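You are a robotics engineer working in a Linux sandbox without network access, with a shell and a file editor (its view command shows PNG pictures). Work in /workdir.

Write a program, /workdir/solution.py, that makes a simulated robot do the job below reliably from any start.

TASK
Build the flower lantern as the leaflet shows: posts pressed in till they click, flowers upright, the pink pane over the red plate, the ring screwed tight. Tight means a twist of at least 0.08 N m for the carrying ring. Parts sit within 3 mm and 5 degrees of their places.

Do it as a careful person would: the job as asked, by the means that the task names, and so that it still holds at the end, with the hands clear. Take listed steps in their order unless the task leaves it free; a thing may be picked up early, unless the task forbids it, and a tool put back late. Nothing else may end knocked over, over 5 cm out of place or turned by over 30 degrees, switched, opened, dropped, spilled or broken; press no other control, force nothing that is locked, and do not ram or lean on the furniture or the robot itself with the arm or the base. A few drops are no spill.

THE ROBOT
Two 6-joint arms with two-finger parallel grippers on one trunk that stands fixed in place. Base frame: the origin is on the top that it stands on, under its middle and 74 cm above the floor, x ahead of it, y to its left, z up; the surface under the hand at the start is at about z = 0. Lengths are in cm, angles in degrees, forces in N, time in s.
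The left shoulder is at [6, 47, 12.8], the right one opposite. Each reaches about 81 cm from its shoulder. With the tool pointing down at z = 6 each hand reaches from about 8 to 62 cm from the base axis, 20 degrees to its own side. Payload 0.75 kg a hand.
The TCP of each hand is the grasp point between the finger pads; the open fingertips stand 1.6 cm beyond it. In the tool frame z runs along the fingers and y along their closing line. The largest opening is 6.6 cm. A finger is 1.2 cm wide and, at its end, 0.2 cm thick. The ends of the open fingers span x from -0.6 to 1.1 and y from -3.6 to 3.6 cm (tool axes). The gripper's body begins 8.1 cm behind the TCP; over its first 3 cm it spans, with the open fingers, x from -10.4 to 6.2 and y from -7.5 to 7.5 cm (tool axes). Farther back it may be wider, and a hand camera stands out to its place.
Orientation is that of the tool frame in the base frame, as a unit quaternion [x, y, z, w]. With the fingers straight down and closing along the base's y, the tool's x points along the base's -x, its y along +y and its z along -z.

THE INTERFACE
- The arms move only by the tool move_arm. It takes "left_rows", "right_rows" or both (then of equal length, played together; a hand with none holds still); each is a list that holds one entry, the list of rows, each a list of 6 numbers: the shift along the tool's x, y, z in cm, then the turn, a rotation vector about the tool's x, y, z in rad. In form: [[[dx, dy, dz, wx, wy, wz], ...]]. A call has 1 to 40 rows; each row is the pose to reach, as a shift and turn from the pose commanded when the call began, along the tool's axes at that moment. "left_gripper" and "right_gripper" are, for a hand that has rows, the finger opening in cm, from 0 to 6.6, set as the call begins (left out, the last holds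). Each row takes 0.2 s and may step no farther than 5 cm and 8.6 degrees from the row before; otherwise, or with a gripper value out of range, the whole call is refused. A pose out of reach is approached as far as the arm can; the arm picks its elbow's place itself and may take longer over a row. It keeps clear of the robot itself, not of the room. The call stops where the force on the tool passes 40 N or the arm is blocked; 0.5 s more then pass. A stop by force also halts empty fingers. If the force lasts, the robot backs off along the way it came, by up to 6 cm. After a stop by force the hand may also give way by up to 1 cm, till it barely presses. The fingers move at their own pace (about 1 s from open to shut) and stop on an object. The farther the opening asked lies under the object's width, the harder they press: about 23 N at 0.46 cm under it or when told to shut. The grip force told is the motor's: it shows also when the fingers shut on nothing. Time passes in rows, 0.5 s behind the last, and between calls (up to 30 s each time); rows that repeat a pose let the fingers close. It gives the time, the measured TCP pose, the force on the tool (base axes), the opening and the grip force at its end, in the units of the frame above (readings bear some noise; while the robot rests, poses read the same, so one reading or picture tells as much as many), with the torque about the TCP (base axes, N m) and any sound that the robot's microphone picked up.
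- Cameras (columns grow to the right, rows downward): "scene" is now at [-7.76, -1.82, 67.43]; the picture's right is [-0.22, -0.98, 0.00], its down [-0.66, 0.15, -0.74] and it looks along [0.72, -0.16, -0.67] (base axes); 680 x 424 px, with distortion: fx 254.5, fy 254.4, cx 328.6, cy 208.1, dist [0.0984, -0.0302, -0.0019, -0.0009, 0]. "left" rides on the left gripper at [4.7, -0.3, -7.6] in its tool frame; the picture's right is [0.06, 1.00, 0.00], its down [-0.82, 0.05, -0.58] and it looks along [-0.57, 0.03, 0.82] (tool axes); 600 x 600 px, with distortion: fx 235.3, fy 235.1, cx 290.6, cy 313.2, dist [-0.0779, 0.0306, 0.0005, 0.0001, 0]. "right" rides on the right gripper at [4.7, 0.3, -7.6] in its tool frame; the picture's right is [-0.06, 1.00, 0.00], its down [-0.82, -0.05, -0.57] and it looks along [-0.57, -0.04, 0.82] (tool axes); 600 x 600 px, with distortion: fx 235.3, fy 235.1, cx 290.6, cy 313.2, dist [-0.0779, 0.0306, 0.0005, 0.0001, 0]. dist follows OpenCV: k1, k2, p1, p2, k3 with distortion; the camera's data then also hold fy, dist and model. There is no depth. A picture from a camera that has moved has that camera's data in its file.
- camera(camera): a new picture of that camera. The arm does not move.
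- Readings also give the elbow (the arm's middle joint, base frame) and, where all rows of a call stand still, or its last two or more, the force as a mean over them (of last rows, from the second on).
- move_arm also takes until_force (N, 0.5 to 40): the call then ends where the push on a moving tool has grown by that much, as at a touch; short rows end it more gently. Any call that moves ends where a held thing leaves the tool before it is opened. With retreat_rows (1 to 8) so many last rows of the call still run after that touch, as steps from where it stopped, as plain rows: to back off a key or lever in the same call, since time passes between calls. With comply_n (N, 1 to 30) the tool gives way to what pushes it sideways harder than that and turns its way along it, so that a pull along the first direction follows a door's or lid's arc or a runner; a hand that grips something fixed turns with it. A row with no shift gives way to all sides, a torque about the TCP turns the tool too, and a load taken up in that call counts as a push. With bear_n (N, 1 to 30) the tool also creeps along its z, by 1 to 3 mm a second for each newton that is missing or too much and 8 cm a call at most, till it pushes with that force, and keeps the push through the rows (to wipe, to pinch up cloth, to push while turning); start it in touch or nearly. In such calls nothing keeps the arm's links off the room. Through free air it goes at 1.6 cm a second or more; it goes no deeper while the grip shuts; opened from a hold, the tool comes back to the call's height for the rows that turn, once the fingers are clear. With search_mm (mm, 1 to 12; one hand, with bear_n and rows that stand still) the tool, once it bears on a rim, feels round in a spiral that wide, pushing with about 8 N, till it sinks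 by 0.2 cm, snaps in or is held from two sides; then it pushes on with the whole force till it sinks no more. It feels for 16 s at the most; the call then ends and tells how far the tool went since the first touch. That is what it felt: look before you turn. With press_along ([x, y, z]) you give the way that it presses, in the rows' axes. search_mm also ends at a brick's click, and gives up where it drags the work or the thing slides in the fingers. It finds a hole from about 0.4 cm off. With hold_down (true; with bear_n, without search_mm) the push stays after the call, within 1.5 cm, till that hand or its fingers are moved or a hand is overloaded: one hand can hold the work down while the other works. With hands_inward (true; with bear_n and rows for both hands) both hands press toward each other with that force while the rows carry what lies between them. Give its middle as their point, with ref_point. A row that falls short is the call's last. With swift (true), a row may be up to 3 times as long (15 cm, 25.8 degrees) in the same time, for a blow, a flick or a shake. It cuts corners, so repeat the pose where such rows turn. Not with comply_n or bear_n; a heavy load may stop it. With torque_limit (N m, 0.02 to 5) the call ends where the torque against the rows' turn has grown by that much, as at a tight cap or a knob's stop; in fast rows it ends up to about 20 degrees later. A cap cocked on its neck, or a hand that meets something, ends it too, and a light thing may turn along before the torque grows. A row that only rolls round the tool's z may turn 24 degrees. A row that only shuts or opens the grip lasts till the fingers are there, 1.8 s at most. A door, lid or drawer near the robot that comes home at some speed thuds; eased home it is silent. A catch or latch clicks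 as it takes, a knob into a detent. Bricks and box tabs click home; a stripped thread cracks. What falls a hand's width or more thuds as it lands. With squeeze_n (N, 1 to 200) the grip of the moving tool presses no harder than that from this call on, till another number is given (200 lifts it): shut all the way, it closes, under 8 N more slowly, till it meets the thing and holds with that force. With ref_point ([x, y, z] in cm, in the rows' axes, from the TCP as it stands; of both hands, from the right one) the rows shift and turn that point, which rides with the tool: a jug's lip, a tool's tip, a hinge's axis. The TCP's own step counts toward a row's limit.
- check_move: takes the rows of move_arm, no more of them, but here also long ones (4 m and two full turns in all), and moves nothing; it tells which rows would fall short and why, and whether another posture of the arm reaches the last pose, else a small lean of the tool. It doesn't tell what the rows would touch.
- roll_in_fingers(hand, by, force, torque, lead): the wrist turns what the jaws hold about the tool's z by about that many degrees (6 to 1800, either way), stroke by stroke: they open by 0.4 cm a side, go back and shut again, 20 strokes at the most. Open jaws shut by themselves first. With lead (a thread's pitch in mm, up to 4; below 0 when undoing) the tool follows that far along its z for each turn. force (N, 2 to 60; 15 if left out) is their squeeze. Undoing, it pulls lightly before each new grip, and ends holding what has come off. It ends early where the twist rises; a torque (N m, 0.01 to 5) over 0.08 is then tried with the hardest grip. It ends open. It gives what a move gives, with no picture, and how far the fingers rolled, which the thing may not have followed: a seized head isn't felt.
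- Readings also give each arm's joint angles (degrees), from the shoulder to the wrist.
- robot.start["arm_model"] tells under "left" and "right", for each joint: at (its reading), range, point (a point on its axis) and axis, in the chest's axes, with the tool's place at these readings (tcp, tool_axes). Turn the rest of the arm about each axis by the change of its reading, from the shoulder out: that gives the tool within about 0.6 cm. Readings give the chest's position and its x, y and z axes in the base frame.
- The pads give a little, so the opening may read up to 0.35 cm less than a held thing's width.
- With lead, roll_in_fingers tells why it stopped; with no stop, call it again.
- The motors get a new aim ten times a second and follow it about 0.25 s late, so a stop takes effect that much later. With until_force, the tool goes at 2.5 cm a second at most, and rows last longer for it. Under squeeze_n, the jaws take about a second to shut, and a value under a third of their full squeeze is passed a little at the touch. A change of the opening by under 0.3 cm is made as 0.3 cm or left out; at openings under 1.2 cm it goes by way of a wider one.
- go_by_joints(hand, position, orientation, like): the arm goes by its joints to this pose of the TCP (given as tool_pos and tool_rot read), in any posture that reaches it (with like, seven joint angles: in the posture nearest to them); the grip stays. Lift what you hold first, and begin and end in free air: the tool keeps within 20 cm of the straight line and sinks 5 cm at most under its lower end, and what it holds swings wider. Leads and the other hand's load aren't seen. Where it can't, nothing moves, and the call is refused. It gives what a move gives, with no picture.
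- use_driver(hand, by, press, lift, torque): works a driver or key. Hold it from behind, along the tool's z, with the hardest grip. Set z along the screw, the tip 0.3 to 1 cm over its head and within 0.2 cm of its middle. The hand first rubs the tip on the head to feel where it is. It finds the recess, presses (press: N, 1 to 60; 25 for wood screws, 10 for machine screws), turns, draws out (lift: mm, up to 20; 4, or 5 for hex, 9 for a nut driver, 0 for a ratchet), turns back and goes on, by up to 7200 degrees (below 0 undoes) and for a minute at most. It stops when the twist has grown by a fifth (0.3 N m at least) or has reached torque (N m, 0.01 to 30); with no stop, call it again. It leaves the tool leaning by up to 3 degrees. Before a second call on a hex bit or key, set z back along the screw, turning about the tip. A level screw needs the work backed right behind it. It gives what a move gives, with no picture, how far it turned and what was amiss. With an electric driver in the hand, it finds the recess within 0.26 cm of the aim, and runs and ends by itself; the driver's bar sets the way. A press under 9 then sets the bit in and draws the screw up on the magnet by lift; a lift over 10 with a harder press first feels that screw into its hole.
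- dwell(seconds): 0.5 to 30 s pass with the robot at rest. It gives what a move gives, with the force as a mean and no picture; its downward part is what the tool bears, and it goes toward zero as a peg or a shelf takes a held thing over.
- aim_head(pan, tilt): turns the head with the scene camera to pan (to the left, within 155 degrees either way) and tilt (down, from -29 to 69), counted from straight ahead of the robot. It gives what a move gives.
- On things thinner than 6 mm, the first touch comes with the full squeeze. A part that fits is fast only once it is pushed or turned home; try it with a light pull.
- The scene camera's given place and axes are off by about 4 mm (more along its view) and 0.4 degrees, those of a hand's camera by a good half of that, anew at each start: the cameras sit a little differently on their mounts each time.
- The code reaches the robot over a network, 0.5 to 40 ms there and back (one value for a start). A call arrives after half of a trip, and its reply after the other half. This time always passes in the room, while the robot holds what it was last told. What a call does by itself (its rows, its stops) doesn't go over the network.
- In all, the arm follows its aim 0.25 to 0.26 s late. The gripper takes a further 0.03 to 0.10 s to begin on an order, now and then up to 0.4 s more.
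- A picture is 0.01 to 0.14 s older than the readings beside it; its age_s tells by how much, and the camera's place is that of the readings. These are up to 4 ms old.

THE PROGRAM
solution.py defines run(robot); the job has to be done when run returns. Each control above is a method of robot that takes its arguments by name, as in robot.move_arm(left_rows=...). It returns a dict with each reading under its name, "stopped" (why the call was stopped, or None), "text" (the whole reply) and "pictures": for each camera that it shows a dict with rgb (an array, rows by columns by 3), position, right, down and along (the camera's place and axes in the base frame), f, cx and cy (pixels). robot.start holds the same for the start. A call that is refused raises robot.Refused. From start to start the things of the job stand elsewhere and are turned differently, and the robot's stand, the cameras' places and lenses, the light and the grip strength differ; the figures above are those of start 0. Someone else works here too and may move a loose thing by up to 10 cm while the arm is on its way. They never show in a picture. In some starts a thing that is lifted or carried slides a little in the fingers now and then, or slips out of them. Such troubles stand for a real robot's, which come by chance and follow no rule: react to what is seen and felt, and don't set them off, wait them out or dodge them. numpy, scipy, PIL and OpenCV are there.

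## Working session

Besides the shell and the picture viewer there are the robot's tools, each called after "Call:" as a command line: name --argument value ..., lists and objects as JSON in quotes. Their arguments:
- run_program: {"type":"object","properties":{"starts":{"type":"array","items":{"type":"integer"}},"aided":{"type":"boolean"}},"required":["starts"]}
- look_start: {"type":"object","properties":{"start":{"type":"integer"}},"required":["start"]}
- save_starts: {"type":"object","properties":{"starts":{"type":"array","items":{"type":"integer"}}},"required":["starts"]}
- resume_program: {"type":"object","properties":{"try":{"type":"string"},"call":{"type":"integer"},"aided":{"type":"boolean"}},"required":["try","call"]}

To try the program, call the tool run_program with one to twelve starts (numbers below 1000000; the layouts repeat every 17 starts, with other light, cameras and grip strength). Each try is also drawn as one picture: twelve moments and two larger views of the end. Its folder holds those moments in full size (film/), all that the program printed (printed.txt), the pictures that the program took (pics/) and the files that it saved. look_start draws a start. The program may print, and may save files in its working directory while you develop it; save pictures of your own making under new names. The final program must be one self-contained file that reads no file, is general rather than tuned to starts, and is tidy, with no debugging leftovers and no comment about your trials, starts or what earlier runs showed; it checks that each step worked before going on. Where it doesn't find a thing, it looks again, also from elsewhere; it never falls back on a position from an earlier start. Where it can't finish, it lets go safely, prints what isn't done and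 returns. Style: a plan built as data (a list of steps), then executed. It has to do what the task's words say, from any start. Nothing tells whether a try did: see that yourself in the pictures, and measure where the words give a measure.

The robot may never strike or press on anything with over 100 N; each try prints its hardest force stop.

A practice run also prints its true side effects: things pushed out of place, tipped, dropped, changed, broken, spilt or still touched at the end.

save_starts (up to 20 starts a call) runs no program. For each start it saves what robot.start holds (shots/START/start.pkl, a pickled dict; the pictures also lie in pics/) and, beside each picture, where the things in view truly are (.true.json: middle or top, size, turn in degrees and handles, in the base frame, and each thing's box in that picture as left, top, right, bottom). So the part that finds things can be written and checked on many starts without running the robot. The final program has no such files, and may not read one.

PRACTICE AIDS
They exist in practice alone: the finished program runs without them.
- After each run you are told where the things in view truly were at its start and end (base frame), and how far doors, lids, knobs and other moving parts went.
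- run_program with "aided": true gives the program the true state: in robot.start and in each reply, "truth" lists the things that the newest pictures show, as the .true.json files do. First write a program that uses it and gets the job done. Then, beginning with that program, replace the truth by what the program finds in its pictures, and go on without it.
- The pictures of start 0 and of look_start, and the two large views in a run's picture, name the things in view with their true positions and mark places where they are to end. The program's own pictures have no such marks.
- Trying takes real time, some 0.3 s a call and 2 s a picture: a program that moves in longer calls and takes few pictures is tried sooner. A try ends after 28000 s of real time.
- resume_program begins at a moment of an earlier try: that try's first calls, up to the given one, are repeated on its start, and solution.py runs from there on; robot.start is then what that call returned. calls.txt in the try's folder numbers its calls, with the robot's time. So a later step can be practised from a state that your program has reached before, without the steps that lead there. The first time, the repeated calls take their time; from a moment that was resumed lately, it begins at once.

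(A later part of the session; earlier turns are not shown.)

```bash
cd /workdir; cat src/f_bench.py src/g_hand.py
```

```text
# ------------------------------------------------------------------------------------- bench

LEAFLET = Body(Shape('white', [np.r_[outline(12.5, 27, 0, 18, -4.5), outline(6, 27, 27, 11.5, -4.5)]]), pose())
PARTS = [ROOF, *PANES.values(), POST, POST, POST, POST, LIGHT, RING]
ARM_DOUBT = np.array([1, 1, 1, 3, 3, 3, .7, .7, .7, .3, .3, .3, .25, .25, .25])
NEAR = np.array([.5, .5, .4, 2., 2., 3.])       # the doubt in a pose just found
STEADY = np.array([.3, .3, .2, .4, .4, 1.5])    # the same for the base
ASKEW = np.array([.7, .7, .4, .8, .8, 2.])      # the same for a view by the hand that is not at work on it
STATIONS = (0, 20, 0), (-35, 35, 50), (-30, 50, -40), (0, 50, 0), (30, 50, 40), (35, 35, -50)
PARKED = (42, 40, 25), -35, 0       # place, heading and tilt of the left hand; the right mirrors it
OUTLOOKS = ([((50, 22, 22), -25, 0), ((34, 14, 25), 10, 0), PARKED],
            [((56, 34, 20), -65, 15), ((50, 4, 24), -35, 30), ((31, 30, 22), -10, 0), PARKED])
Result = collections.namedtuple('Result', 'merit support T')


class Bench:
    """The robot, and what it knows of the things on the table."""

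    def __init__(self, robot):
        self.robot = robot
        self.arms = self.left, self.right = Arm(robot, 'left'), Arm(robot, 'right')
        self.tints = {name: View(picture).table_tint() for name, picture in robot.start['pictures'].items()}
        self.head = camera_pose(robot.start['pictures']['scene'])
        self.base = None
        self.plate = None       # the turn about the base's z that brings its -y side to the red plate
        self.parts, self.holders = [], []
        self.clicks = {}        # for each socket, whether its post has clicked
        self.witness = None     # the arm whose camera watches the other at work on the lantern
        self.floor = 15.        # the height that travelling hands keep above

    @property
    def empty_first(self):
        return sorted(self.arms, key=lambda arm: arm.load is not None)

    @property
    def things(self):
        return self.parts + self.holders + ([self.base] if self.base else [])

    @property
    def framework(self):
        """What the next part has to be fitted to."""
        return self.fitted(ROOF) or [self.base] + self.fitted(POST)

    def others(self, *bodies):
        return [thing for thing in self.things if thing not in bodies]

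    def fitted(self, shape=None):
        return [part for part in self.parts if shape in (None, part.shape) and part.carrier is self.base]

    def accept(self, part):
        """Counts a part as fitted if it is found down in the seat where it was left; tells whether it is."""
        error = offset(part.T, self.base.T @ part.seat)
        print('  accept', error)  #dbg
        if norm(error[:2]) < .8 and -.8 < error[2] < .45 and norm(error[3:5]) < (15 if part.shape is RING else 6):
            part.ride(self.base)
            part.local = part.seat
        return part.carrier is self.base

    def other(self, arm):
        return self.right if arm is self.left else self.left

    def part(self, shape):
        """A part of this shape that is still to be fitted: one in a hand, or else the leftmost."""
        parts = [part for part in self.parts if part.shape is shape and part.carrier is not self.base]
        require(parts, 'the part is not in sight')
        return max(parts, key=lambda part: (part.carrier is not None, part.middle[1]))

    def clearance(self, arm, q, gap=None, spare=()):
        """How near the arm and its load come to anything but the spare bodies, up to 3 cm."""
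        own = arm.bodies(q, gap or arm.gap)
        palm, other = own[0], self.other(arm)
        if arm.load and arm.load not in spare:
            own.append(Body(arm.load.shape, palm.T @ arm.load.local))
        scene = self.others(arm.load, *spare) + [LEAFLET]
        if other not in spare:
            scene += other.bodies(other.q, other.gap)
        return min(palm.bottom - BOARD, *(a.gap(b) for a in own for b in scene))

    def travel(self, arm, T):
        """Takes a hand to a pose by its joints, over whatever is in the way.

        Where the way begins or ends cramped, it should get roomier with the distance from there.
        """
        def room(q):
            tip = arm.frames(q)[2]
            bottom = Body(arm.load.shape, tip @ arm.load.local).bottom if arm.load else tip[2, 3] - 2
            return tip[:3, 3], min(self.clearance(arm, q), bottom - self.floor)

        def is_roomy(q, growth):
            place, gap = room(q)
            return gap + .3 > min(2., *(least + growth * norm(place - end) for end, least in ends))

        start, goal = arm.q, arm.solve(T)
        if abs(start - goal).max() < 1.5:
            return
        ends = room(start), room(goal)
        for growth, lift in itertools.product((.25, .1, 0), (0, 5, 10, 15, 22, 30, 40)):
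            stops = start, start - lift * SHOULDER, goal - lift * SHOULDER, goal
            path = [q for a, b in zip(stops, stops[1:]) if abs(a - b).max() > .01
                    for q in between(a, b, [3, 3, 4, 6, 6, 7])]
            if all(is_roomy(q, growth) for q in path):
                if growth < .25: print('  travel growth', growth, lift, ends)  #dbg
                return arm.follow(path)
        raise Trouble(f'the {arm.side} arm has no free way')

    def mirrored(self, arm, place, heading, tilt):
        out = 1 if arm is self.left else -1
        return tool(np.multiply(place, [1, out, 1]), heading * out, tilt)

    def park(self, arm):
        self.witness = None
        self.travel(arm, self.mirrored(arm, *PARKED))

    def is_free(self, arm, T, spare=()):
        return arm.strain(T) < .8 and self.clearance(arm, arm.solve(T), spare=spare) > 2.5

    def look(self, arm=None):
        """A view from this arm's camera, or from the head."""
        name = arm.side if arm else 'scene'
        readings = self.robot.dwell(seconds=.6)
        view = View(self.robot.camera(camera=name)['pictures'][name])
        for each in self.arms:
            each.note(readings)
            view.hands += each.bodies(each.q, each.gap)[slice(1, 3) if each is arm else slice(None)]
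        view.T, view.tint = arm.camera(arm.q) if arm else self.head, self.tints[name]
        return view

    def outlook(self, eyes, target, arms, spare=()):
        """An arm and a pose from which it sees target, with its camera at one of the first eyes, or None."""
        options = []
        for arm, (rank, eye), turn, tilt, roll in itertools.product(
                arms, enumerate(eyes), (-60, -30, 0, 30, 60), range(0, 76, 15), range(-120, 121, 30)):
            T = tool(eye, bearing(eye - SHOULDERS[arm.side]) + turn, tilt, roll) @ pose(-arm.mount[:3, 3])
            sight = apply(inverse(T @ arm.mount), target)
            aside = norm((sight[:2] / sight[2] - [0, -.6]) / [.8, .3])
            if sight[2] > 0 and aside < 1:
                options.append((aside + arm.strain(T) + abs(roll) / 200 + rank / 5, arm, T))
        for _, arm, T in sorted(options, key=lambda option: option[0]):
            if self.is_free(arm, T, spare):
                return arm, T

    def call_witness(self, arm, height=15, stands=((24, 14), (24, 20))):
        """Has the other hand watch the lantern from where it sees most of what this hand cannot.

        stands tell how far out from a point at that height, and how far above it, its camera may be.
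        """
        middle = np.r_[arm.T[:2, 3], height]
        eyes = [middle + apply(spin(turn), (out, 0, up)) for turn in range(90, 151, 15) for out, up in stands]
        eyes.sort(key=lambda eye: -abs(unit(eye - middle) @ arm.T[:3, 1]) + norm(eye - middle) / 40)
        outlook = self.outlook(eyes, middle, [self.other(arm)])
        require(outlook, 'there is no place to watch from')
        self.witness, T = outlook
        self.travel(self.witness, T)

    def refit(self, views, body, doubt):
        """Corrects a body's pose from views, and tells how well they bear it out; zero if they don't."""
        def attempt(T, doubt, reaches):
            body.T = T
            support = fit(views, marks, others, {body: doubt}, reaches) - .04 * norm(body.middle - middle)
            cover = np.mean([view.cover(marks[0]) for view in views])
            results.append(Result(support + cover - .003 * norm(offset(body.T, start)[3:]), support, body.T))

        def hunt(T):
            body.T = T
            for twist in Hunt(views, marks, others, body).twists(doubt, 3):
                attempt(nudged(T, twist), doubt, (3, 2, 2))

        def best():
            return max(results, key=lambda result: result.merit)

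        marks = self.framework if body is self.base else [body]
        others, start, middle, results = self.others(*marks), body.T, body.middle, []
        attempt(start, doubt, (7, 5, 3, 2, 2))
        if best().support < .78:
            hunt(start)
        for slip in (-7, 7, -14, 14, -21, 21, -28, 28) if body.carrier in self.arms else ():
            slipped = body.carrier.T @ spin(slip, Y) @ inverse(body.carrier.T) @ start
            if best().support < body.shape.fair + .13:
                hunt(slipped)
            elif body.shape is RING:
                attempt(slipped, doubt, (5, 3, 2, 2))
        if body.shape is POST:
            T = best().T
            for shift in (-.5, -.3, -.15, .15, .3, .5):
                attempt(T @ pose(shift * Z), doubt / 3, (2, 2, 2))
        _, support, body.T = best() if best().support > body.shape.fair else (0., 0., start)
        print('  refit', body.shape.colour, [v.number for v in views], np.array([r[1] for r in results[:4]]), '%.2f' % support, offset(body.T, start))  #dbg
        return support

    def align(self, view):
        """Corrects a view's pose by where it shows the lantern; tells how well it does show it."""
        known = self.base.T
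        support = self.refit([view], self.base, ASKEW)
        view.T, self.base.T = known @ inverse(self.base.T) @ view.T, known
        return support

    def spot_base(self):
        """The base as the head sees it, and that view."""
        view = self.look()
        base = seek([view], BASE, [])
        require(base, 'the base is not in sight')
        fit([view], [base], [], {base: LOOSE * [1, 1, .01, .01, .01, 1]}, (4, 3, 2, 2))
        return base, view

    def take_station(self, arm, target, turn, tilt, roll):
        """Points a hand at target from above, turned from the arm's own bearing by turn."""
        heading = bearing(target - SHOULDERS[arm.side]) + turn
        for angle in sorted(range(0, 65, 5), key=lambda angle: abs(angle - tilt)):
            T = tool(target, heading, angle, roll) @ pose(-21 / np.cos(np.radians(angle)) * Z)
            if self.is_free(arm, T, self.arms):
                return self.travel(arm, T)

    def calibrate(self):
        """Finds the errors of both arms and of the head from pictures of the base."""
        for arm in self.arms:
            self.park(arm)
        base, _ = self.spot_base()
        first, sights = base.T, []
        for arm in self.arms:
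            for station in STATIONS:
                self.take_station(arm, apply(base.T, BASE_TOP * Z), *station)
                view, seen = self.look(arm), Body(BASE, base.T)
                if self.refit([view], seen, LOOSE):
                    edges = Outline(view, seen, [])
                    edges.search(2)
                    edges.weight *= edges.seen & (abs(edges.errors()[1]) < 1.2)
                    sights.append((arm, arm.q, edges))
                    misfit = self.adjust(sights, base, first)
            self.park(arm)
            require(sum(sight[0] is arm for sight in sights) > 3, 'the base is not seen by the hand')
        again, view = self.spot_base()
        print('calibrated', len(sights), misfit, again.T[:3, 3] - first[:3, 3], self.left.error, self.right.error)  #dbg
        require(norm(again.T[:3, 3] - first[:3, 3]) < .4 and misfit < 1, 'the base has been moved')
        fit([view], [base], [], {view: np.full(6, .5)})
        self.head, self.base = view.T, base

    def adjust(self, sights, base, first):
        """Fits the arms' errors and the base's place to all sights; gives the misfit in pixels."""
        def residuals(x):
            self.left.error, self.right.error = x[:30].reshape(2, 15) * ARM_DOUBT
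            base.T = nudged(first, np.r_[x[30:32], 0, 0, 0, 2 * x[32]])
            errors = []
            for arm, q, edges in sights:
                edges.view.T, edges.body = arm.camera(q), base
                errors.append(edges.errors()[1] * np.sqrt(edges.weight))
            return np.concatenate(errors + [x])

        errors = residuals(least_squares(residuals, np.zeros(33), max_nfev=8).x)
        return np.sqrt(np.mean(errors[:-33] ** 2))

    def survey(self):
        """Finds the base and every part that is neither fitted nor held."""
        for arm in self.empty_first:
            self.park(arm)
        views, self.floor = [self.look()], 15.
        for outlooks in OUTLOOKS:
            for arm in self.arms:
                for T in (self.mirrored(arm, *outlook) for outlook in outlooks):
                    if not arm.load and self.is_free(arm, T, self.arms):
                        self.travel(arm, T)
                        views.append(self.look(arm))
            missing = self.take_stock(views)
            if not missing:
                break
        self.floor = 3.
        self.holders = [Body(HOLDERS[part.shape], upright(part.T)) for part in self.parts
                        if part.shape in HOLDERS and not part.carrier and self.base.gap(part) > 1]

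    def take_stock(self, views):
        """Finds all loose things anew in views, first where they were; gives the shapes that they don't show."""
        guesses = [part for part in self.parts if not part.carrier]
        self.parts = [part for part in self.parts if part.carrier]
        found, trust = study(views, self.base, self.parts)
        found = found if trust > 0 else seek(views, BASE, [])
        require(found, 'the base is not in sight')
        self.base.T = nearest(found.T, self.base.T)
        for guess in guesses:
            found, trust = study(views, guess, self.things)
            tell(self, found, 'again %.2f' % trust)  #dbg
            if trust > 0 and all(found.gap(part) > -.3 for part in self.parts if not part.carrier):
                guess.T = found.T
                self.parts.append(guess)
                if guess.seat is not None:
                    self.accept(guess)
        wanted, missing = list(PARTS), []
        for part in self.parts:
            wanted.remove(part.shape)
        for shape in wanted:
            found = seek(views, shape, self.things)
            tell(self, found, 'survey') if found else print('missing', shape.colour)  #dbg
            if found:
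                self.parts.append(found)
            else:
                missing.append(shape)
        return missing
# ---------------------------------------------------------------------------------- handling

# A way to take a part: the tool's pose in the part's frame, what speaks against it, the opening
# to come with, the opening that then holds the part, and how far the part is lifted at first.
Grip = collections.namedtuple('Grip', 'T cost opening width lift')


def grips(point, headings, tilts, depth, opening, width, lift, cost=0.):
    """Grips whose fingers cross a point depth beyond the TCP; the first tilt is the best."""
    return [Grip(tool(point, heading, tilt) @ pose(-depth * Z), cost + abs(tilt - tilts[0]) / 40,
                 opening, width, lift) for heading in headings for tilt in tilts]


HALVES, QUARTERS, ALL_ROUND = (0, 180), (0, 90, 180, 270), range(0, 360, 15)
BASE_GRIPS = [grip for turn in QUARTERS for grip in grips(
    apply(spin(turn), (0, -4.4, 1.6)), (turn, turn + 180), (20, 10, 30, 40), 1.6, OPEN, 4.85, .4)]
LIGHT_GRIPS = grips(2.2 * Z, ALL_ROUND, (25, 0, 12, 35, 45, 55), 1, 5.2, 3.65, 4)
ANY_HEADING, ANY_TILT = range(0, 360, 8), sorted(range(-42, 49, 6), key=abs)
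CRAMPED_LIGHT_GRIPS = (grips(2.7 * Z, ANY_HEADING, ANY_TILT, 1.2, 4.7, 3.65, 2.5)
                       + grips(3.8 * Z, ANY_HEADING, ANY_TILT, 1.2, 2, .8, 2.5, 1.))    # by the flame
POST_GRIPS = grips(11.4 * Z, QUARTERS, (15, 5, 25, 35), 0, 4, 1.75, 3)
PANE_SIDE_GRIPS = [grip for turn in HALVES for height in (8.6, 9.4) for grip in grips(
    apply(spin(turn), (-3.8, 0, height)), [turn], (70, 65, 75), 0, 2, .35, 13.5)]
PANE_TOP_GRIPS = [grip for x in (0, -1, 1, -2, 2)
                  for grip in grips((x, 0, 10.4), HALVES, (25, 20), .4, 2, .35, 0, abs(x))]
ROOF_GRIPS = grips(5.3 * Z, QUARTERS, (25, 15, 35), .8, 5, 3.15, 4)
STANDING_RING_GRIPS = grips(2.55 * Z, (90, 270), (50, 45, 56, 62), 1, 5, 3.1, 4)
NUT_GRIPS = [grip._replace(T=grip.T @ spin(turn)) for turn in HALVES
             for grip in grips(.2 * Z, (90, 270), (95, 101, 90), 1, 4, 1.65, 5)]
HOOP_GRIP = 3.2     # how far above the ring's foot the hoop is held
HOOP_GRIPS = grips(HOOP_GRIP * Z, HALVES, [0], 0, 2.4, .35, 4)

STANDOFF = 5.5      # how far from a part the hand stops to look


def outpost(T, grip):
    """Where a hand looks before it goes to T: behind it, and beside it for a part that is thin."""
    aside = -4 * np.sign(T[0, 1]) if grip.width < .5 else 0
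    return T @ pose((0, aside, -STANDOFF))


def effort(bench, arm, poses, opening, spare, limit):
    """What it costs a hand to be at these poses, for its reach and for lack of room; it stops at a limit."""
    strain = cost = max(map(arm.strain, poses))
    for T in poses:
        if cost < limit:
            room = bench.clearance(arm, arm.solve(T), opening, spare)
            cost = max(cost, strain + max(0, 1.8 - room) ** 2) if room > 0 else np.inf
    return cost


def easiest(bench, arm, body, hold, goals, height, limit=np.inf):
    """The cost and index of the goal to which a hand that holds a body at hold brings it most easily.

    The body must come from height above the goal.
    """
    options, best = [], (limit, None)
    for index, goal in enumerate(goals):
        poses = goal @ hold, raised(goal, height) @ hold
        turning = abs(arm.solve(poses[0]) - arm.solve(body.T @ hold))[3:].max() / 400
        options.append((turning + max(map(arm.strain, poses)), turning, index, poses))
    for least, turning, index, poses in sorted(options, key=lambda option: option[0]):
        if least < best[0]:
            cost = turning + effort(bench, arm, poses, 3., [body, bench.base, bench.other(arm)], best[0] - turning)
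            best = (cost, index) if cost < best[0] else best
    return best


def choose(bench, body, arms, ways, goals, height, limit=np.inf):
    """The arm and the grip by which a body is most easily brought to one of the goals, or None."""
    options = []
    for arm, grip in itertools.product(arms, ways):
        T = body.T @ grip.T
        poses = T, outpost(T, grip), raised(T, grip.lift)
        cost = grip.cost + min(.5, norm(offset(poses[1], arm.T) / np.repeat([10, 100], 3)))
        options.append((cost + max(map(arm.strain, poses)), cost, arm, grip, poses))
    best = None
    for least, cost, arm, grip, poses in sorted(options, key=lambda option: option[0]):
        if least < limit:
            other = bench.other(arm)
            cost += effort(bench, arm, poses, grip.opening, [body] if other.load else [body, other], limit - cost)
            more, index = easiest(bench, arm, body, grip.T, goals, height, limit - cost) if cost < limit else (0, None)
            if index is not None:
                best, limit = (arm, grip), cost + more
    if best: print('  choose', best[0].side, 'cost %.2f tilt %.0f heading %.0f' % (limit, 180 - lean(body.T @ best[1].T), bearing(-(body.T @ best[1].T)[:3, 0])))  #dbg
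    return best


def examine(bench, arm, body, earlier=None):
    """Finds from close by how a body lies, loose or in the other hand; an earlier view helps with the depth."""
    view = bench.look(arm)
    if earlier:
        bench.refit([view, earlier], body, NEAR)
        fit([view, earlier], [body], bench.things, {body: NEAR, earlier: STEADY / 4}, (4, 3, 2, 2))
    trust = bench.refit([view], body, NEAR / 10 if earlier else NEAR)
    tell(bench, body, '  examine %d trust %.2f' % (view.number, trust))  #dbg
    require(trust, 'the part is not where it was')
    return view


def pick(bench, body, arms, ways, goals, height):
    """Takes a body, from its place or from the other hand, by a grip that suits one of the goals."""
    for looks in range(5):
        choice = choose(bench, body, arms, ways, goals, height)
        require(choice, 'there is no way to take hold of the part')
        arm, grip = choice
        ready, other = outpost(body.T @ grip.T, grip), bench.other(arm)
        if looks and norm(offset(ready, arm.T) / np.repeat([2, 15], 3)) < 1:
            break
        require(looks < 4, 'it is not clear how the part lies')
        if not other.load:
            bench.park(other)
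        bench.travel(arm, ready)
        arm.fingers(OPEN)
        view = examine(bench, arm, body)
    arm.fingers(grip.opening)
    arm.slide(body.T @ grip.T @ pose(-3.8 * Z))
    examine(bench, arm, body, view)
    arm.slide(body.T @ grip.T @ pose(-3 * Z), body.T @ grip.T)
    arm.settle(body.T @ grip.T)
    print('  at grasp', offset(arm.T, body.T @ grip.T))  #dbg
    arm.fingers(0)
    print('  gap', arm.gap, arm.reply[arm.side + '_finger_force'], offset(arm.T, body.T @ grip.T))  #dbg
    arm.grip = grip
    if not max(.15, grip.width * .93 - .2) < arm.gap < grip.width * 1.07 + .25:
        release(arm)
        raise Trouble('the fingers have missed the part')
    arm.hold(body)
    if other.load is body:
        release(other)
        bench.park(other)
    else:
        arm.slide(raised(arm.T, grip.lift), step=1)


def take(bench, body, arms, ways, goals, height):
    """Has a body in one of these hands; gives that arm, and the goal that it reaches most easily."""
    if body.carrier not in arms:
        pick(bench, body, arms, ways, goals, height)
    arm = body.carrier
    index = easiest(bench, arm, body, inverse(body.local), goals, height)[1]
    require(index is not None, 'the part cannot be brought to its place')
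    return arm, goals[index]


def release(arm):
    """Opens the fingers and draws back."""
    arm.fingers(arm.grip.opening)
    arm.slide(arm.T @ pose(-STANDOFF * Z))


def free_spots(bench, body):
    """The places in the middle of the table that are farthest from other things."""
    def room(spot):
        return min(other.distance(spot[None])[0] for other in bench.others(body))

    return sorted(grid((38, -2), (55, 8), 4).reshape(-1, 3), key=room, reverse=True)[:8]


def set_down(bench, arm, T):
    bench.travel(arm, arm.bringing(raised(T, 4)))
    arm.slide(arm.bringing(raised(T, .3)), step=1, free=False)
    release(arm)


def check(bench, arm, part):
    """Measures a part and the lantern against each other, with the witness if there is one."""
    base, views = bench.base, [bench.look(arm)]
    slack = {base: STEADY, part: NEAR}
    seen = bench.refit(views, base, STEADY)
    if bench.witness:
        views.append(bench.look(bench.witness))
        slack[views[1]] = STEADY
        seen = bench.align(views[1])
    require(seen, 'the lantern is not where it was')
    require(bench.refit(views, part, NEAR), 'the part is not where it should be')
    if bench.witness:
        support = fit(views, bench.framework + [part], bench.things, slack, (5, 3, 2, 2))
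        print('  joint %.2f' % support)  #dbg
    rel(bench, part)  #dbg
```

```bash
cd /workdir; cat src/h_steps.py src/i_plan.py
```

```text
# ------------------------------------------------------------------------------------- steps

WORKPLACE = np.array([39.3, -11.5, 0])      # the right hand can work all round the lantern here
MEETING = np.array([38., 0., 10.])          # where the left hand passes a pane to the right
ROOF_SEAT = POST_TOP - .75
BOSS_TOP, STUD_TOP = ROOF_SEAT + 5.95, ROOF_SEAT + 6.7
RING_STANDS = (15, 6), (18, 7), (21, 9), (24, 11)    # from where the small ring is watched
TIGHT = .08     # N m


def at_workplace(bench):
    error = offset(nearest(bench.base.T, pose()), pose(WORKPLACE))
    return -3.5 < error[0] < 1.8 and abs(error[1]) < 3.5 and norm(error[3:5]) < 3 and abs(error[5]) < 8


def bring_base(bench):
    """Slides the base to where the right hand can work on it, with its sides along x and y."""
    base = bench.base

    def room(T):
        gaps = [Body(BASE, T).gap(other) - (2 if other.shape is LIGHT else 0) for other in bench.others(base)]
        return min(.8, *gaps)

    shifts = sorted(grid((-2, -2), (.1, 2.1), 1).reshape(-1, 3), key=norm)
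    place = max((pose(WORKPLACE + shift) for shift in shifts), key=room)
    arms = [arm for arm in bench.arms if not arm.load]
    arm, goal = take(bench, base, arms, BASE_GRIPS, [place @ spin(turn) for turn in QUARTERS], 1)
    half = nudged(base.T, offset(raised(goal, .4), base.T) / 2)
    half = max((pose(shift) @ half for shift in (ORIGIN, 2 * Y, -2 * Y, 2 * X, -2 * X)), key=room)
    arm.slide(arm.bringing(half), arm.bringing(raised(goal, .4)), step=1)
    arm.slide(arm.bringing(goal), free=False)
    release(arm)
    examine(bench, arm, base)
    base.T = nearest(base.T, place)
    require(at_workplace(bench), 'the base has not followed')


def fetch(bench, shape, arms, ways, seat, turns, height):
    """Brings a part to height above its seat on the base; gives the arm, and the seat as it is turned."""
    base = bench.base
    arm, goal = take(bench, bench.part(shape), arms, ways, [base.T @ seat @ spin(turn) for turn in turns], height)
    seat = inverse(base.T) @ goal
    bench.park(bench.other(arm))
    bench.travel(arm, arm.bringing(raised(base.T @ seat, height)))
    return arm, seat


def has_reached(bench, arm, stage, point, across=.42):
    """Looks whether the load is turned as at a pose on the base, with a point of it in place or lower.

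    across is how far that point may be off along the load's own y.
    """
    check(bench, arm, arm.load)
    goal = bench.base.T @ stage @ pose(point)
    error = offset(arm.load.T @ pose(point), goal)
    print('  is_at', error)  #dbg
    return norm(error[:2]) < .42 and abs(error[:3] @ goal[:3, 1]) < across and error[2] < .45 and norm(error[3:5]) < 5


def enter(bench, arm, mouth, point, within):
    """Feeds a point of the load into its opening; mouth is the load's pose on the base as it gets there."""
    target = apply(bench.base.T @ mouth, point)
    arm.aim(point, target, within)
    print('  aimed', arm.gains(point)[0] - target, offset(arm.load.T, bench.base.T @ mouth)[3:])  #dbg
    for push in (.5, .8):
        height = arm.dip(point, target[2] - push)
        print('  dip', arm.gains(point)[0] - target, arm.reply[arm.side + '_contact_force'], arm.wind)  #dbg
        if height < target[2] - .3:
            return True
    return False


def lodge(bench, arm, stages, point, within, across=.42):
    """Looks, aims and tries till the load has gone through these poses on the base.

    At the first of them, a point of the load is at the mouth of its opening.
    """
    part, base, mouth = arm.load, bench.base, stages[0]
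    check(bench, arm, part)
    for _ in range(10):
        arm.settle(arm.bringing(raised(base.T @ mouth, .7)))
        if has_reached(bench, arm, raised(mouth, .7), point) and enter(bench, arm, mouth, point, within):
            if has_reached(bench, arm, raised(mouth, -.65), point, across):
                arm.slide(*(arm.bringing(base.T @ stage) for stage in stages[1:]), step=.3, free=False)
                print('  in', offset(part.T, base.T @ stages[-1]), arm.reply[arm.side + '_contact_force'], arm.wind)  #dbg
                if has_reached(bench, arm, stages[-1], point):
                    return
            arm.slide(raised(arm.T, apply(base.T @ mouth, point)[2] - part.bottom + 1), step=.5)
            check(bench, arm, part)
    raise Trouble('the part does not enter its place')


def leave(bench, arm, seat):
    """Lets go of the load, and makes sure by a picture that it sits in its place."""
    part = arm.load
    release(arm)
    part.T, part.seat = bench.base.T @ seat, seat
    check(bench, arm, part)
    require(bench.accept(part), 'the part does not sit in its place')


def fit_light(bench):
    """Sets the light into the well; if it stands cramped, it is first put down in the open."""
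    if not at_workplace(bench):
        bring_base(bench)
    light, seat = bench.part(LIGHT), pose(WELL_FLOOR * Z)
    goals = [bench.base.T @ seat @ spin(turn) for turn in ALL_ROUND]
    if not light.carrier and not choose(bench, light, bench.arms, LIGHT_GRIPS, goals, 4.5, 3.5):
        goals = [pose(spot) @ spin(turn) for spot in free_spots(bench, light) for turn in ALL_ROUND[::3]]
        set_down(bench, *take(bench, light, bench.arms, CRAMPED_LIGHT_GRIPS, goals, 4))
    arm, seat = fetch(bench, LIGHT, bench.arms, LIGHT_GRIPS, seat, ALL_ROUND, 4.5)
    lodge(bench, arm, [raised(seat, BASE_TOP - WELL_FLOOR), raised(seat, .25)], ORIGIN, .1)
    leave(bench, arm, seat)


def fit_post(bench, x, y):
    """Sets a post into a socket and presses it in."""
    socket = pose((x * SOCKET, y * SOCKET, SOCKET_FLOOR))
    arm, seat = fetch(bench, POST, [bench.right], POST_GRIPS, socket, QUARTERS, 4)
    arm.clicked = False
    lodge(bench, arm, [raised(seat, BASE_TOP - SOCKET_FLOOR), raised(seat, .1)], ORIGIN, .08)
    arm.press(20)
    arm.relax()
    print('  clicked', arm.clicked)  #dbg
    bench.clicks[x, y] = arm.clicked
    leave(bench, arm, seat)


def press_posts(bench):
    """Presses with shut fingers on each post that has not clicked yet."""
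    arm, base = bench.right, bench.base
    for (x, y), force in itertools.product(bench.clicks, (24, 28, 32)):
        if not bench.clicks[x, y]:
            top = x * SOCKET, y * SOCKET, POST_TOP
            tip = tool(ORIGIN, bearing(apply(base.T, top) - SHOULDERS[arm.side]), 8) @ pose(-1.6 * Z)
            bench.travel(arm, raised(pose(apply(base.T, top)) @ tip, 4))
            require(bench.refit([bench.look(arm)], base, STEADY), 'the lantern is not where it was')
            tip = pose(apply(base.T, top)) @ tip
            arm.fingers(0)
            arm.clicked = False
            arm.settle(raised(tip, .6))
            arm.slide(tip, free=False)
            arm.press(force)
            arm.relax()
            bench.clicks[x, y] = arm.clicked
            print('  clicked', arm.clicked)  #dbg
            arm.slide(raised(tip, 4))
    if not all(bench.clicks.values()):
        print('A post stands in its socket and is pressed hard, but no click was heard.')


def find_plate(bench):
    """Looks at the sides of the base in turn for the red plate; one side may be out of sight."""
    unseen = []
    for turn in (0, 270, 180, 90):
        side = bench.base.T @ spin(turn)
        eyes = [apply(side, (x, -7 - out, height)) for x in (0, -7, 7) for out, height in ((14, 24), (9, 26))]
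        outlook = bench.outlook(eyes, apply(side, (0, -7, 1.2)), bench.arms, bench.arms)
        if not outlook:
            unseen.append(turn)
            continue
        arm, T = outlook
        bench.park(bench.other(arm))
        bench.travel(arm, T)
        view = bench.look(arm)
        require(bench.align(view), 'the lantern is not where it was')
        samples = apply(side, [(x, -6.9, z) for x in (-1.2, -.6, 0, .6, 1.2) for z in (.8, 1.2, 1.6)])
        print('  plate', view.number, turn, view.at(view.share('red'), view.project(samples)).mean())  #dbg
        if view.at(view.share('red'), view.project(samples)).mean() > .4:
            bench.plate = turn
            return
    require(len(unseen) == 1, 'the red plate is not in sight')
    bench.plate = unseen[0]


def offer(bench, part, ways, goals):
    """Has the left hand hold a part out to the right hand, unless that has it already."""
    if part.carrier is not bench.right:
        arm, goal = take(bench, part, [bench.left], ways, goals, 0)
        bench.park(bench.right)
        bench.travel(arm, arm.bringing(goal))


def fit_pane(bench, colour, turn):
    """Slides a pane down between two posts, at a turn from the red plate, one corner first."""
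    pane, base = bench.part(PANES[colour]), bench.base
    offer(bench, pane, PANE_SIDE_GRIPS, [pose(MEETING) @ spin(90 + half) for half in HALVES])
    slot = spin(bench.plate + turn) @ pose((0, -SOCKET, BASE_TOP))
    arm, seat = fetch(bench, pane.shape, [bench.right], PANE_TOP_GRIPS, slot, HALVES, 14)
    bench.call_witness(arm)
    checkpoint(bench, 'above_' + colour)  #dbg
    near = np.sign(apply(inverse(pane.T), arm.camera(arm.q)[:3, 3])[0])
    corner = near * 4.2 * X

    def cocked(angle, inward, depth):
        """The pane with its near corner lowest, inward of the groove's floor and depth below its mouth."""
        place = corner - near * (inward - .05) * X + (POST_TOP - BASE_TOP - depth) * Z
        return seat @ pose(place) @ spin(near * angle, Y) @ pose(-corner)

    stages = (4.5, .22, 0), (4.5, -.15, .5), (4, -.15, 1.1), (0, .05, 2.5)
    lodge(bench, arm, [cocked(*stage) for stage in stages], corner, .08, .18)
    arm.slide(arm.bringing(raised(base.T @ seat, .2)), step=.8, free=False)
    print('  down', offset(pane.T, base.T @ seat), arm.reply['right_contact_force'], arm.wind)  #dbg
    leave(bench, arm, seat)


def fit_roof(bench):
    arm, seat = fetch(bench, ROOF, [bench.right], ROOF_GRIPS, pose(ROOF_SEAT * Z), QUARTERS, 4)
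    bench.call_witness(arm)
    checkpoint(bench, 'above_roof')  #dbg
    lodge(bench, arm, [raised(seat, POST_TOP - ROOF_SEAT), seat], ORIGIN, .1)
    leave(bench, arm, seat)


def lay_down(bench, ring):
    """Lays the standing ring flat, so that it can be taken by its nut; if it faces the hand badly, it is first turned."""
    arms, place = [bench.left], pose(np.r_[ring.middle[:2], ring.bottom])
    flat = [place @ T for tilt in (90, -90) for T in resting(RING, [0], tilt, ALL_ROUND)]
    if not choose(bench, ring, arms, STANDING_RING_GRIPS, flat, 4, 4.):
        facing = place @ spin(bearing(place[:3, 3] - SHOULDERS['left']) + 90)
        set_down(bench, *take(bench, ring, arms, HOOP_GRIPS, [facing @ spin(half) for half in HALVES], 4))
    set_down(bench, *take(bench, ring, arms, STANDING_RING_GRIPS, flat, 4))
    examine(bench, bench.left, ring)


def has_caught(bench, arm, ring, aside):
    """Looks whether the nut is lower than the stud's end, and no farther than aside from its axis."""
    check(bench, arm, ring)
    place = (inverse(bench.base.T) @ ring.T)[:3, 3] - STUD_TOP * Z
    print('  nut', place)  #dbg
    return norm(place[:2]) < aside and place[2] < -.15


def thread_ring(bench, arm, ring):
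    """Holds the ring upright, bears on the stud with it and works it to and fro; tells whether it has caught."""
    check(bench, arm, ring)
    held = tool(ORIGIN, 0) @ ring.local
    held = upright(held) if lean(held) > 5 else held
    arm.settle(arm.bringing(pose(apply(bench.base.T, (STUD_TOP + .6) * Z), held[:3, :3])))
    check(bench, arm, ring)
    if lean(ring.T) > 7:
        return False
    stud = apply(bench.base.T, STUD_TOP * Z)
    for depth in (-.2, .35):
        arm.aim(ORIGIN, stud, .06)
        arm.dip(ORIGIN, stud[2] - depth)
    print('  dip', arm.gains(ORIGIN)[0] - stud, arm.reply['right_contact_force'], arm.wind, 'ecc', ring.local[:2, 3])  #dbg
    middle = arm.q[5]
    swing = np.degrees(.15 / max(norm(ring.local[:2, 3]), .15))     # it must not take the nut far aside
    for angle in (-swing, swing, 0):
        arm.roll(middle + angle - arm.q[5], torque_limit=.1)
        print('  turned', arm.gains(ORIGIN)[0] - stud, arm.reply['right_contact_force'], arm.wind)  #dbg
    if has_caught(bench, arm, ring, .3) and lean(ring.T) < 8:
        return True
    arm.dip(ORIGIN, stud[2] + .3)       # a nut that has caught now takes the roof along
    caught = has_caught(bench, arm, ring, .8)
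    arm.dip(ORIGIN, stud[2] + (-.3 if caught else .6))
    return caught


def fit_ring(bench):
    ring = bench.part(RING)
    require(ring.carrier or ring.bottom < POST_TOP, 'the ring lies on the roof')
    if not ring.carrier and lean(ring.T) < 45:
        lay_down(bench, ring)
    held_out = raised(pose(MEETING), 9) @ spin(-30) @ spin(35, X)
    offer(bench, ring, NUT_GRIPS, [held_out @ spin(10 + half) for half in HALVES])
    arm, _ = fetch(bench, RING, [bench.right], HOOP_GRIPS, pose(STUD_TOP * Z), ALL_ROUND, 1.2)
    arm.roll(arm.q[0] - arm.q[5])
    bench.call_witness(arm, BOSS_TOP, RING_STANDS)
    checkpoint(bench, 'above_ring')  #dbg
    require(any(thread_ring(bench, arm, ring) for _ in range(12)), 'the thread does not catch')
    arm.relax()
    arm.fingers(5)
    ring.seat = pose((BOSS_TOP + .4) * Z) @ spin(bearing((inverse(bench.base.T) @ ring.T)[:3, 0]))
    ring.T = bench.base.T @ ring.seat
    check(bench, arm, ring)
    require(bench.accept(ring), 'the ring does not stand on its stud')


def grip_ring(bench, arm, ring):
    """Takes the ring on its stud by the hoop, with the wrist turned back, and bears down on it lightly."""
    heading = arm.q[0] + 70
    hand = tool(apply(ring.T, HOOP_GRIP * Z), heading + wrap(bearing(ring.T[:3, 0]) - heading, 180))
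    arm.fingers(5)
    if norm(offset(hand, arm.T)[:3]) > 1.5:
        bench.travel(arm, raised(hand, 4))
    arm.roll(arm.solve(hand)[5] - arm.q[5])
    require(bench.refit([bench.look(arm)], bench.base, STEADY), 'the lantern is not where it was')
    hand[:3, 3] = apply(ring.T, HOOP_GRIP * Z)
    if norm(offset(hand, arm.T) / [.3, .3, .3, 1.5, 1.5, 5]) > 1:
        arm.settle(hand)
    arm.aim(ORIGIN, hand[:3, 3], .1)
    arm.fingers(0, 16)
    print('  regrip', offset(arm.T, hand), arm.gap)  #dbg
    require(.1 < arm.gap < .8, 'the fingers have missed the ring')
    arm.dip(ORIGIN, arm.T[2, 3] - .4)


def draw_tight(arm, friction):
    """Turns the ring on by small steps; tells whether it then bears the twist that makes it tight."""
    arm.dip(ORIGIN, arm.T[2, 3] - .5)
    twists = [0]
    while len(twists) < 12 and min(twists[-2:]) < 2 * TIGHT:
        twists.append(arm.roll(1.5) - friction)
        print('    twist %.2f wind %.2f q %.1f' % (twists[-1], arm.wind[5], arm.q[5]), arm.T[2, 3])  #dbg
    return np.mean(twists[-2:]) > 1.4 * TIGHT


def tighten_ring(bench):
    """Turns the ring by half turns, with a new grip for each, till it is tight."""
    arm, (ring,) = bench.right, bench.fitted(RING)
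    bench.park(bench.left)
    frictions, tight = [.03], False
    for _ in range(20):
        grip_ring(bench, arm, ring)
        start = arm.q[5]
        frictions.append(arm.roll(min(180, 150 - start), 5, torque_limit=.07))
        print('  turned %.0f twist %.2f' % (arm.q[5] - start, frictions[-1]), arm.wind, arm.T[:3, 3])  #dbg
        if arm.reply['stopped'] or frictions[-1] > 1.5 * TIGHT:
            tight = draw_tight(arm, max(0, np.median(frictions[:-1])))
        ring.local = ring.local @ spin(start - arm.q[5])
        arm.relax()
        arm.fingers(5)
        if tight:
            break
    arm.slide(raised(arm.T, 4))
    require(tight, 'the ring does not get tight')
    bench.call_witness(arm)
    check(bench, arm, ring)
    print('  ring height', ring.local[:3, 3] - BOSS_TOP * Z)  #dbg
    require(ring.local[2, 3] < BOSS_TOP + .3, 'the ring is tight but not down on the roof')
# -------------------------------------------------------------------------------------- plan

PLAN = [
    ('calibrate the arms', Bench.calibrate),
    ('find the parts', Bench.survey),
    ('bring the base to the workplace', bring_base),
    ('set the light into the well', fit_light),
    ('press in the far left post', fit_post, 1, 1),
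    ('press in the far right post', fit_post, 1, -1),
    ('press in the near left post', fit_post, -1, 1),
    ('press in the near right post', fit_post, -1, -1),
    ('see that all posts have clicked', press_posts),
    ('find the red plate', find_plate),
    ('slide in the blue pane', fit_pane, 'blue', 180),
    ('slide in the yellow pane', fit_pane, 'yellow', -90),
    ('slide in the green pane', fit_pane, 'green', 90),
    ('slide in the pink pane', fit_pane, 'pink', 0),
    ('put on the roof', fit_roof),
    ('set the ring on its stud', fit_ring),
    ('screw the ring tight', tighten_ring),
]
ATTEMPTS = 4


def get_clear(bench):
    """Raises each hand, an empty one first, till it and its load are clear of other things."""
    for arm in bench.empty_first:
        if arm.load and arm.load is bench.base:
            release(arm)
        if not arm.load and arm.gap < 1.5:
            arm.fingers(2)
        for _ in range(5):
            if bench.clearance(arm, arm.q) < 1.5 and arm.strain(raised(arm.T, 3)) < np.inf:
                arm.slide(raised(arm.T, 3), step=1)


def carry_out(bench, title, action, *arguments):
    """Does one step, and after any trouble looks at everything anew and tries again."""
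    fitted = len(bench.fitted())
    for attempt in range(ATTEMPTS):
        try:
            if attempt and bench.base:
                get_clear(bench)
                bench.survey()
            if len(bench.fitted()) <= fitted:
                action(bench, *arguments)
            checkpoint(bench, NAMES[[s[0] for s in PLAN].index(title)] if title not in NAMES else title)  #dbg
            return True
        except (Trouble, bench.robot.Refused) as trouble:
            print(f'Trouble in trying to {title}: {trouble}')
            print(traceback.format_exc()); checkpoint(bench, 'trouble%d' % bench.robot.n)  #dbg
    return False


def withdraw(bench):
    """Puts down whatever is still held, and takes the hands away."""
    for arm in bench.empty_first:
        try:
            get_clear(bench)
            if arm.load:
                shift = free_spots(bench, arm.load)[0] - np.r_[arm.load.middle[:2], arm.load.bottom]
                set_down(bench, arm, pose(shift) @ arm.load.T)
            bench.park(arm)
        except (Trouble, bench.robot.Refused) as trouble:
            print(f'Trouble in withdrawing the {arm.side} hand: {trouble}')


def run(robot):
    bench = Bench(robot)
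    undone = list(itertools.dropwhile(lambda step: carry_out(bench, *step), PLAN))
    withdraw(bench)
    print('Not done: ' + '; '.join(step[0] for step in undone) if undone else 'The lantern is built.')
```

```bash
cd /workdir; ls bak/29; diff -r bak/29 src 2>/dev/null | head -20; diff -r bak/29/src src | head -220
```

```text
src
Only in src: a_geom.py
Only in src: b_shapes.py
Only in src: c_vision.py
Only in src: d_seek.py
Only in src: e_arm.py
Only in src: f_bench.py
Only in src: g_hand.py
Only in src: h_steps.py
Only in src: i_plan.py
Only in bak/29: src
diff -r bak/29/src/e_arm.py src/e_arm.py
210,212c210,212
<         """Pushes down harder and harder, up to a force or till something clicks, without straying."""
<         start, steps = self.q, int(np.ceil(force / 4))
<         drops = [self.T[2, 3] - self.frames(start + axis)[2][2, 3] for axis in (WAIST, SHOULDER, ELBOW)]
---
>         """Pushes down harder and harder, up to a force or till something clicks; it may sink by 1 cm, but not stray."""
>         start, held, steps = self.T, self.q, int(np.ceil(force / 4))
>         drops = [start[2, 3] - self.frames(held + axis)[2][2, 3] for axis in (WAIST, SHOULDER, ELBOW)]
216c216
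<             print('    press', self.q - start, self.reply[self.side + '_contact_force'], self.wind)  #dbg
---
>             print('    press', self.T[:3, 3] - start[:3, 3], self.reply[self.side + '_contact_force'], self.wind)  #dbg
219c219,221
<             self.send([self.command + .7 * (start - self.q) + np.r_[turns, 0, 0, 0]])
---
>             sunk = self.solve(raised(start, np.clip(self.T[2, 3] - start[2, 3], -1, 0)))
>             self.send([self.command + sunk - held + .7 * (sunk - self.q) + np.r_[turns, 0, 0, 0]])
>             held = sunk
diff -r bak/29/src/f_bench.py src/f_bench.py
132c132
<                 arms, enumerate(eyes), (-60, -30, 0, 30, 60), (0, 15, 30, 45, 60), range(-120, 121, 30)):
---
>                 arms, enumerate(eyes), (-60, -30, 0, 30, 60), range(0, 76, 15), range(-120, 121, 30)):
142,147c142,149
<     def call_witness(self, arm):
<         """Has the other hand watch the lantern from where it sees most of what this hand cannot."""
<         middle = np.r_[arm.T[:2, 3], 15]
<         eyes = [middle + apply(spin(turn), (out, 0, up))
<                 for turn in range(90, 151, 15) for out, up in ((24, 14), (24, 20))]
<         eyes.sort(key=lambda eye: -abs(unit(eye - middle) @ arm.T[:3, 1]))
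---
>     def call_witness(self, arm, height=15, stands=((24, 14), (24, 20))):
>         """Has the other hand watch the lantern from where it sees most of what this hand cannot.
> 
>         stands tell how far out from a point at that height, and how far above it, its camera may be.
>         """
>         middle = np.r_[arm.T[:2, 3], height]
>         eyes = [middle + apply(spin(turn), (out, 0, up)) for turn in range(90, 151, 15) for out, up in stands]
>         eyes.sort(key=lambda eye: -abs(unit(eye - middle) @ arm.T[:3, 1]) + norm(eye - middle) / 40)
diff -r bak/29/src/g_hand.py src/g_hand.py
27,28c27
< STANDING_RING_GRIPS = [grip for skew in (0, -7, 7) for grip in grips(
<     2.55 * Z, (90 + skew, 270 + skew), (50, 45, 56), 1, 5, 3.1, 4, abs(skew) / 30)]
---
> STANDING_RING_GRIPS = grips(2.55 * Z, (90, 270), (50, 45, 56, 62), 1, 5, 3.1, 4)
diff -r bak/29/src/h_steps.py src/h_steps.py
6a7
> RING_STANDS = (15, 6), (18, 7), (21, 9), (24, 11)    # from where the small ring is watched
47,48c48,52
< def has_reached(bench, arm, stage, point):
<     """Looks whether the load is turned as at a pose on the base, with a point of it in place or lower."""
---
> def has_reached(bench, arm, stage, point, across=.42):
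>     """Looks whether the load is turned as at a pose on the base, with a point of it in place or lower.
> 
>     across is how far that point may be off along the load's own y.
>     """
50c54,55
<     error = offset(arm.load.T @ pose(point), bench.base.T @ stage @ pose(point))
---
>     goal = bench.base.T @ stage @ pose(point)
>     error = offset(arm.load.T @ pose(point), goal)
52c57
<     return norm(error[:2]) < .42 and error[2] < .45 and norm(error[3:5]) < 5
---
>     return norm(error[:2]) < .42 and abs(error[:3] @ goal[:3, 1]) < across and error[2] < .45 and norm(error[3:5]) < 5
68c73
< def lodge(bench, arm, stages, point, within):
---
> def lodge(bench, arm, stages, point, within, across=.42):
75c80
<     for _ in range(8):
---
>     for _ in range(10):
78c83
<             if has_reached(bench, arm, raised(mouth, -.65), point):
---
>             if has_reached(bench, arm, raised(mouth, -.65), point, across):
117c122
<     arm.press(16)
---
>     arm.press(20)
126,127c131,132
<     arm = bench.right
<     for (x, y), force in itertools.product(bench.clicks, (24, 30)):
---
>     arm, base = bench.right, bench.base
>     for (x, y), force in itertools.product(bench.clicks, (24, 28, 32)):
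129,131c134,138
<             top = apply(bench.base.T, (x * SOCKET, y * SOCKET, POST_TOP))
<             tip = tool(top, bearing(top - SHOULDERS[arm.side]), 8) @ pose(-1.6 * Z)
<             bench.travel(arm, raised(tip, 4))
---
>             top = x * SOCKET, y * SOCKET, POST_TOP
>             tip = tool(ORIGIN, bearing(apply(base.T, top) - SHOULDERS[arm.side]), 8) @ pose(-1.6 * Z)
>             bench.travel(arm, raised(pose(apply(base.T, top)) @ tip, 4))
>             require(bench.refit([bench.look(arm)], base, STEADY), 'the lantern is not where it was')
>             tip = pose(apply(base.T, top)) @ tip
194c201
<     lodge(bench, arm, [cocked(*stage) for stage in stages], corner, .08)
---
>     lodge(bench, arm, [cocked(*stage) for stage in stages], corner, .08, .18)
219,220c226,227
< def has_caught(bench, arm, ring):
<     """Looks whether the nut has dropped over the stud's end."""
---
> def has_caught(bench, arm, ring, aside):
>     """Looks whether the nut is lower than the stud's end, and no farther than aside from its axis."""
224c231
<     return norm(place[:2]) < .3 and place[2] < -.15 and lean(ring.T) < 10
---
>     return norm(place[:2]) < aside and place[2] < -.15
228c235
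<     """Holds the ring upright, bears on the stud with it and turns it; tells whether the thread has caught."""
---
>     """Holds the ring upright, bears on the stud with it and works it to and fro; tells whether it has caught."""
230,231c237,238
<     held = tool(ORIGIN, arm.q[0] + 100) @ ring.local
<     held = upright(held) if lean(held) > 6 else held
---
>     held = tool(ORIGIN, 0) @ ring.local
>     held = upright(held) if lean(held) > 5 else held
234c241
<     if lean(ring.T) > 8:
---
>     if lean(ring.T) > 7:
241,244c248,253
<     off_axis = np.clip(norm(ring.local[:2, 3]), .1, .6)     # the turn must not swing the nut far aside
<     arm.roll(np.degrees(.3 / off_axis), torque_limit=.1)
<     print('  turned', arm.gains(ORIGIN)[0] - stud, arm.reply['right_contact_force'], arm.wind)  #dbg
<     if has_caught(bench, arm, ring):
---
>     middle = arm.q[5]
>     swing = np.degrees(.15 / max(norm(ring.local[:2, 3]), .15))     # it must not take the nut far aside
>     for angle in (-swing, swing, 0):
>         arm.roll(middle + angle - arm.q[5], torque_limit=.1)
>         print('  turned', arm.gains(ORIGIN)[0] - stud, arm.reply['right_contact_force'], arm.wind)  #dbg
>     if has_caught(bench, arm, ring, .3) and lean(ring.T) < 8:
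246,247c255,256
<     arm.dip(ORIGIN, stud[2] + .3)       # a nut that has caught unseen now takes the roof along
<     caught = has_caught(bench, arm, ring)
---
>     arm.dip(ORIGIN, stud[2] + .3)       # a nut that has caught now takes the roof along
>     caught = has_caught(bench, arm, ring, .8)
260,261c269,270
<     arm.roll(-90 - arm.q[5])
<     bench.call_witness(arm)
---
>     arm.roll(arm.q[0] - arm.q[5])
>     bench.call_witness(arm, BOSS_TOP, RING_STANDS)
288c297
<     arm.dip(ORIGIN, arm.T[2, 3] - .3)
---
>     arm.dip(ORIGIN, arm.T[2, 3] - .4)
309c318
<         frictions.append(arm.roll(180, 5, torque_limit=.07))
---
>         frictions.append(arm.roll(min(180, 150 - start), 5, torque_limit=.07))
```

```bash
cd /workdir; ls runs | sed 's/_start.*//' | sort | uniq -c | tr '\n' ' '; echo; grep -h "^Trouble in" runs/*/printed.txt runs/*/log.txt 2>/dev/null | sort | uniq -c | sort -rn | head -40; grep -l "slipped from" runs/*/log.txt runs/*/printed.txt 2>/dev/null; cat dev/sum.sh dev/lg.sh; ls runs/038_start34 | grep -v shot
```

```text
      1 002       1 003       1 004       3 005       1 006       1 007       1 008       1 009       1 010       1 011       1 012       1 013       1 014       1 015       1 016       3 017       3 018       6 019       3 020       6 021       1 022       6 023       1 024       1 025       1 026       1 027       1 028       1 029       1 030       1 031      12 032      12 033       1 034       1 035       1 036       1 037      12 038 
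      6 Trouble in trying to slide in the yellow pane: the part cannot be brought to its place
      6 Trouble in trying to slide in the yellow pane: the left arm has no free way
      6 Trouble in trying to slide in the blue pane: the left arm has no free way
      6 Trouble in trying to set the ring on its stud: the lantern is not where it was
      4 Trouble in trying to ring: the left arm was stopped: stopped in row 1 (left hand): the force on the tool passed its limit at 40 N (the readings are from after the stop); the commanded pose is now the measured one
      4 Trouble in trying to ring: the fingers have missed the part
      4 Trouble in trying to bring the base to the workplace: the part is not where it was
      3 Trouble in trying to slide in the green pane: the fingers have missed the part
      3 Trouble in trying to set the ring on its stud: the right arm was stopped: stopped in row 1 (right hand): the force on the tool passed its limit at 40 N (the readings are from after the stop); the commanded pose is now the measured one
      3 Trouble in trying to pink: there is no way to take hold of the part
      3 Trouble in trying to green: there is no way to take hold of the part
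      3 Trouble in trying to bring the base to the workplace: the base is not in sight
      2 Trouble in withdrawing the left hand: the left arm has no free way
      2 Trouble in trying to slide in the yellow pane: the fingers have missed the part
      2 Trouble in trying to slide in the blue pane: the fingers have missed the part
      2 Trouble in trying to set the ring on its stud: the thread does not catch
      2 Trouble in trying to set the ring on its stud: the fingers have missed the part
      2 Trouble in trying to set the light into the well: the part is not where it was
      2 Trouble in trying to set the light into the well: the lantern is not where it was
      2 Trouble in trying to ring: the left arm was stopped: stopped in row 1 (left hand): the force on the tool passed its limit at 46 N (the readings are from after the stop); the commanded pose is now the measured one
      2 Trouble in trying to post2: the part does not enter its place
      1 Trouble in withdrawing the right hand: the right arm was stopped: stopped in row 9 (right hand): the arm was blocked (upper arm on something outside); the commanded pose is now the measured one
      1 Trouble in withdrawing the right hand: the right arm was stopped: stopped in row 5 (right hand): the force on the tool passed its limit at 51 N (the readings are from after the stop); the commanded pose is now the measured one
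      1 Trouble in withdrawing the right hand: the right arm was stopped: stopped in row 13 (right hand): the force on the tool passed its limit at 40 N (the readings are from after the stop); the commanded pose is now the measured one
      1 Trouble in withdrawing the right hand: the right arm was stopped: stopped in row 11 (right hand): the force on the tool passed its limit at 41 N (the readings are from after the stop); the commanded pose is now the measured one
      1 Trouble in withdrawing the right hand: the part has slipped from the fingers
      1 Trouble in trying to slide in the yellow pane: the part is not where it should be
      1 Trouble in trying to slide in the yellow pane: the lantern is not where it was
      1 Trouble in trying to slide in the green pane: the left arm has no free way
      1 Trouble in trying to slide in the green pane: the lantern is not where it was
      1 Trouble in trying to slide in the blue pane: there is no way to take hold of the part
      1 Trouble in trying to slide in the blue pane: the lantern is not where it was
      1 Trouble in trying to set the ring on its stud: the right arm was stopped: stopped in row 5 (right hand): the force on the tool passed its limit at 40 N (the readings are from after the stop); the commanded pose is now the measured one
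      1 Trouble in trying to set the ring on its stud: the part has slipped from the fingers
      1 Trouble in trying to set the ring on its stud: the left arm was stopped: stopped in row 1 (left hand): the force on the tool passed its limit at 40 N (the readings are from after the stop); the commanded pose is now the measured one
      1 Trouble in trying to set the light into the well: there is no way to take hold of the part
      1 Trouble in trying to ring: the left arm was stopped: stopped in row 1 (left hand): the force on the tool passed its limit at 52 N (the readings are from after the stop); the commanded pose is now the measured one
      1 Trouble in trying to ring: the left arm was stopped: stopped in row 1 (left hand): the force on the tool passed its limit at 47 N (the readings are from after the stop); the commanded pose is now the measured one
      1 Trouble in trying to ring: the left arm was stopped: stopped in row 1 (left hand): the force on the tool passed its limit at 45 N (the readings are from after the stop); the commanded pose is now the measured one
      1 Trouble in trying to ring: the left arm was stopped: stopped in row 1 (left hand): the force on the tool passed its limit at 44 N (the readings are from after the stop); the commanded pose is now the measured one
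runs/033_start26/log.txt
runs/033_start35/log.txt
runs/038_start34/log.txt
#!/bin/bash
for r in /workdir/runs/$1_*; do echo "## $(basename $r): $(tail -1 $r/log.txt | cut -c1-100)"; grep -E "^==" $r/log.txt | grep -v above | awk '{printf "%s:%s ", $2,$4}'; echo; grep -E "^Trouble|STOP|clicked False|Error" $r/log.txt | grep -v "torque grew" | cut -c1-150 | uniq -c; done
#!/bin/bash
# lg.sh run from to
sed -n "/^== $2 /,/^== $3 /p" /workdir/runs/$1/log.txt | grep -vE "^    aim|^    press|^  File|^    [a-z^~]|^Traceback|^$|^<run|^ +\^|^ +~" | cut -c1-${4:-190}
calls.txt
film
film.png
log.txt
pics
printed.txt
solution.py
state_above_blue.pkl
state_above_green.pkl
state_above_pink.pkl
state_above_ring.pkl
state_above_roof.pkl
state_above_yellow.pkl
state_base.pkl
state_blue.pkl
state_cal.pkl
state_green.pkl
state_light.pkl
state_pink.pkl
state_plate.pkl
state_post1.pkl
state_post2.pkl
state_post3.pkl
state_post4.pkl
state_press.pkl
state_roof.pkl
state_survey.pkl
state_trouble653.pkl
state_trouble852.pkl
state_trouble873.pkl
state_trouble894.pkl
state_yellow.pkl
```

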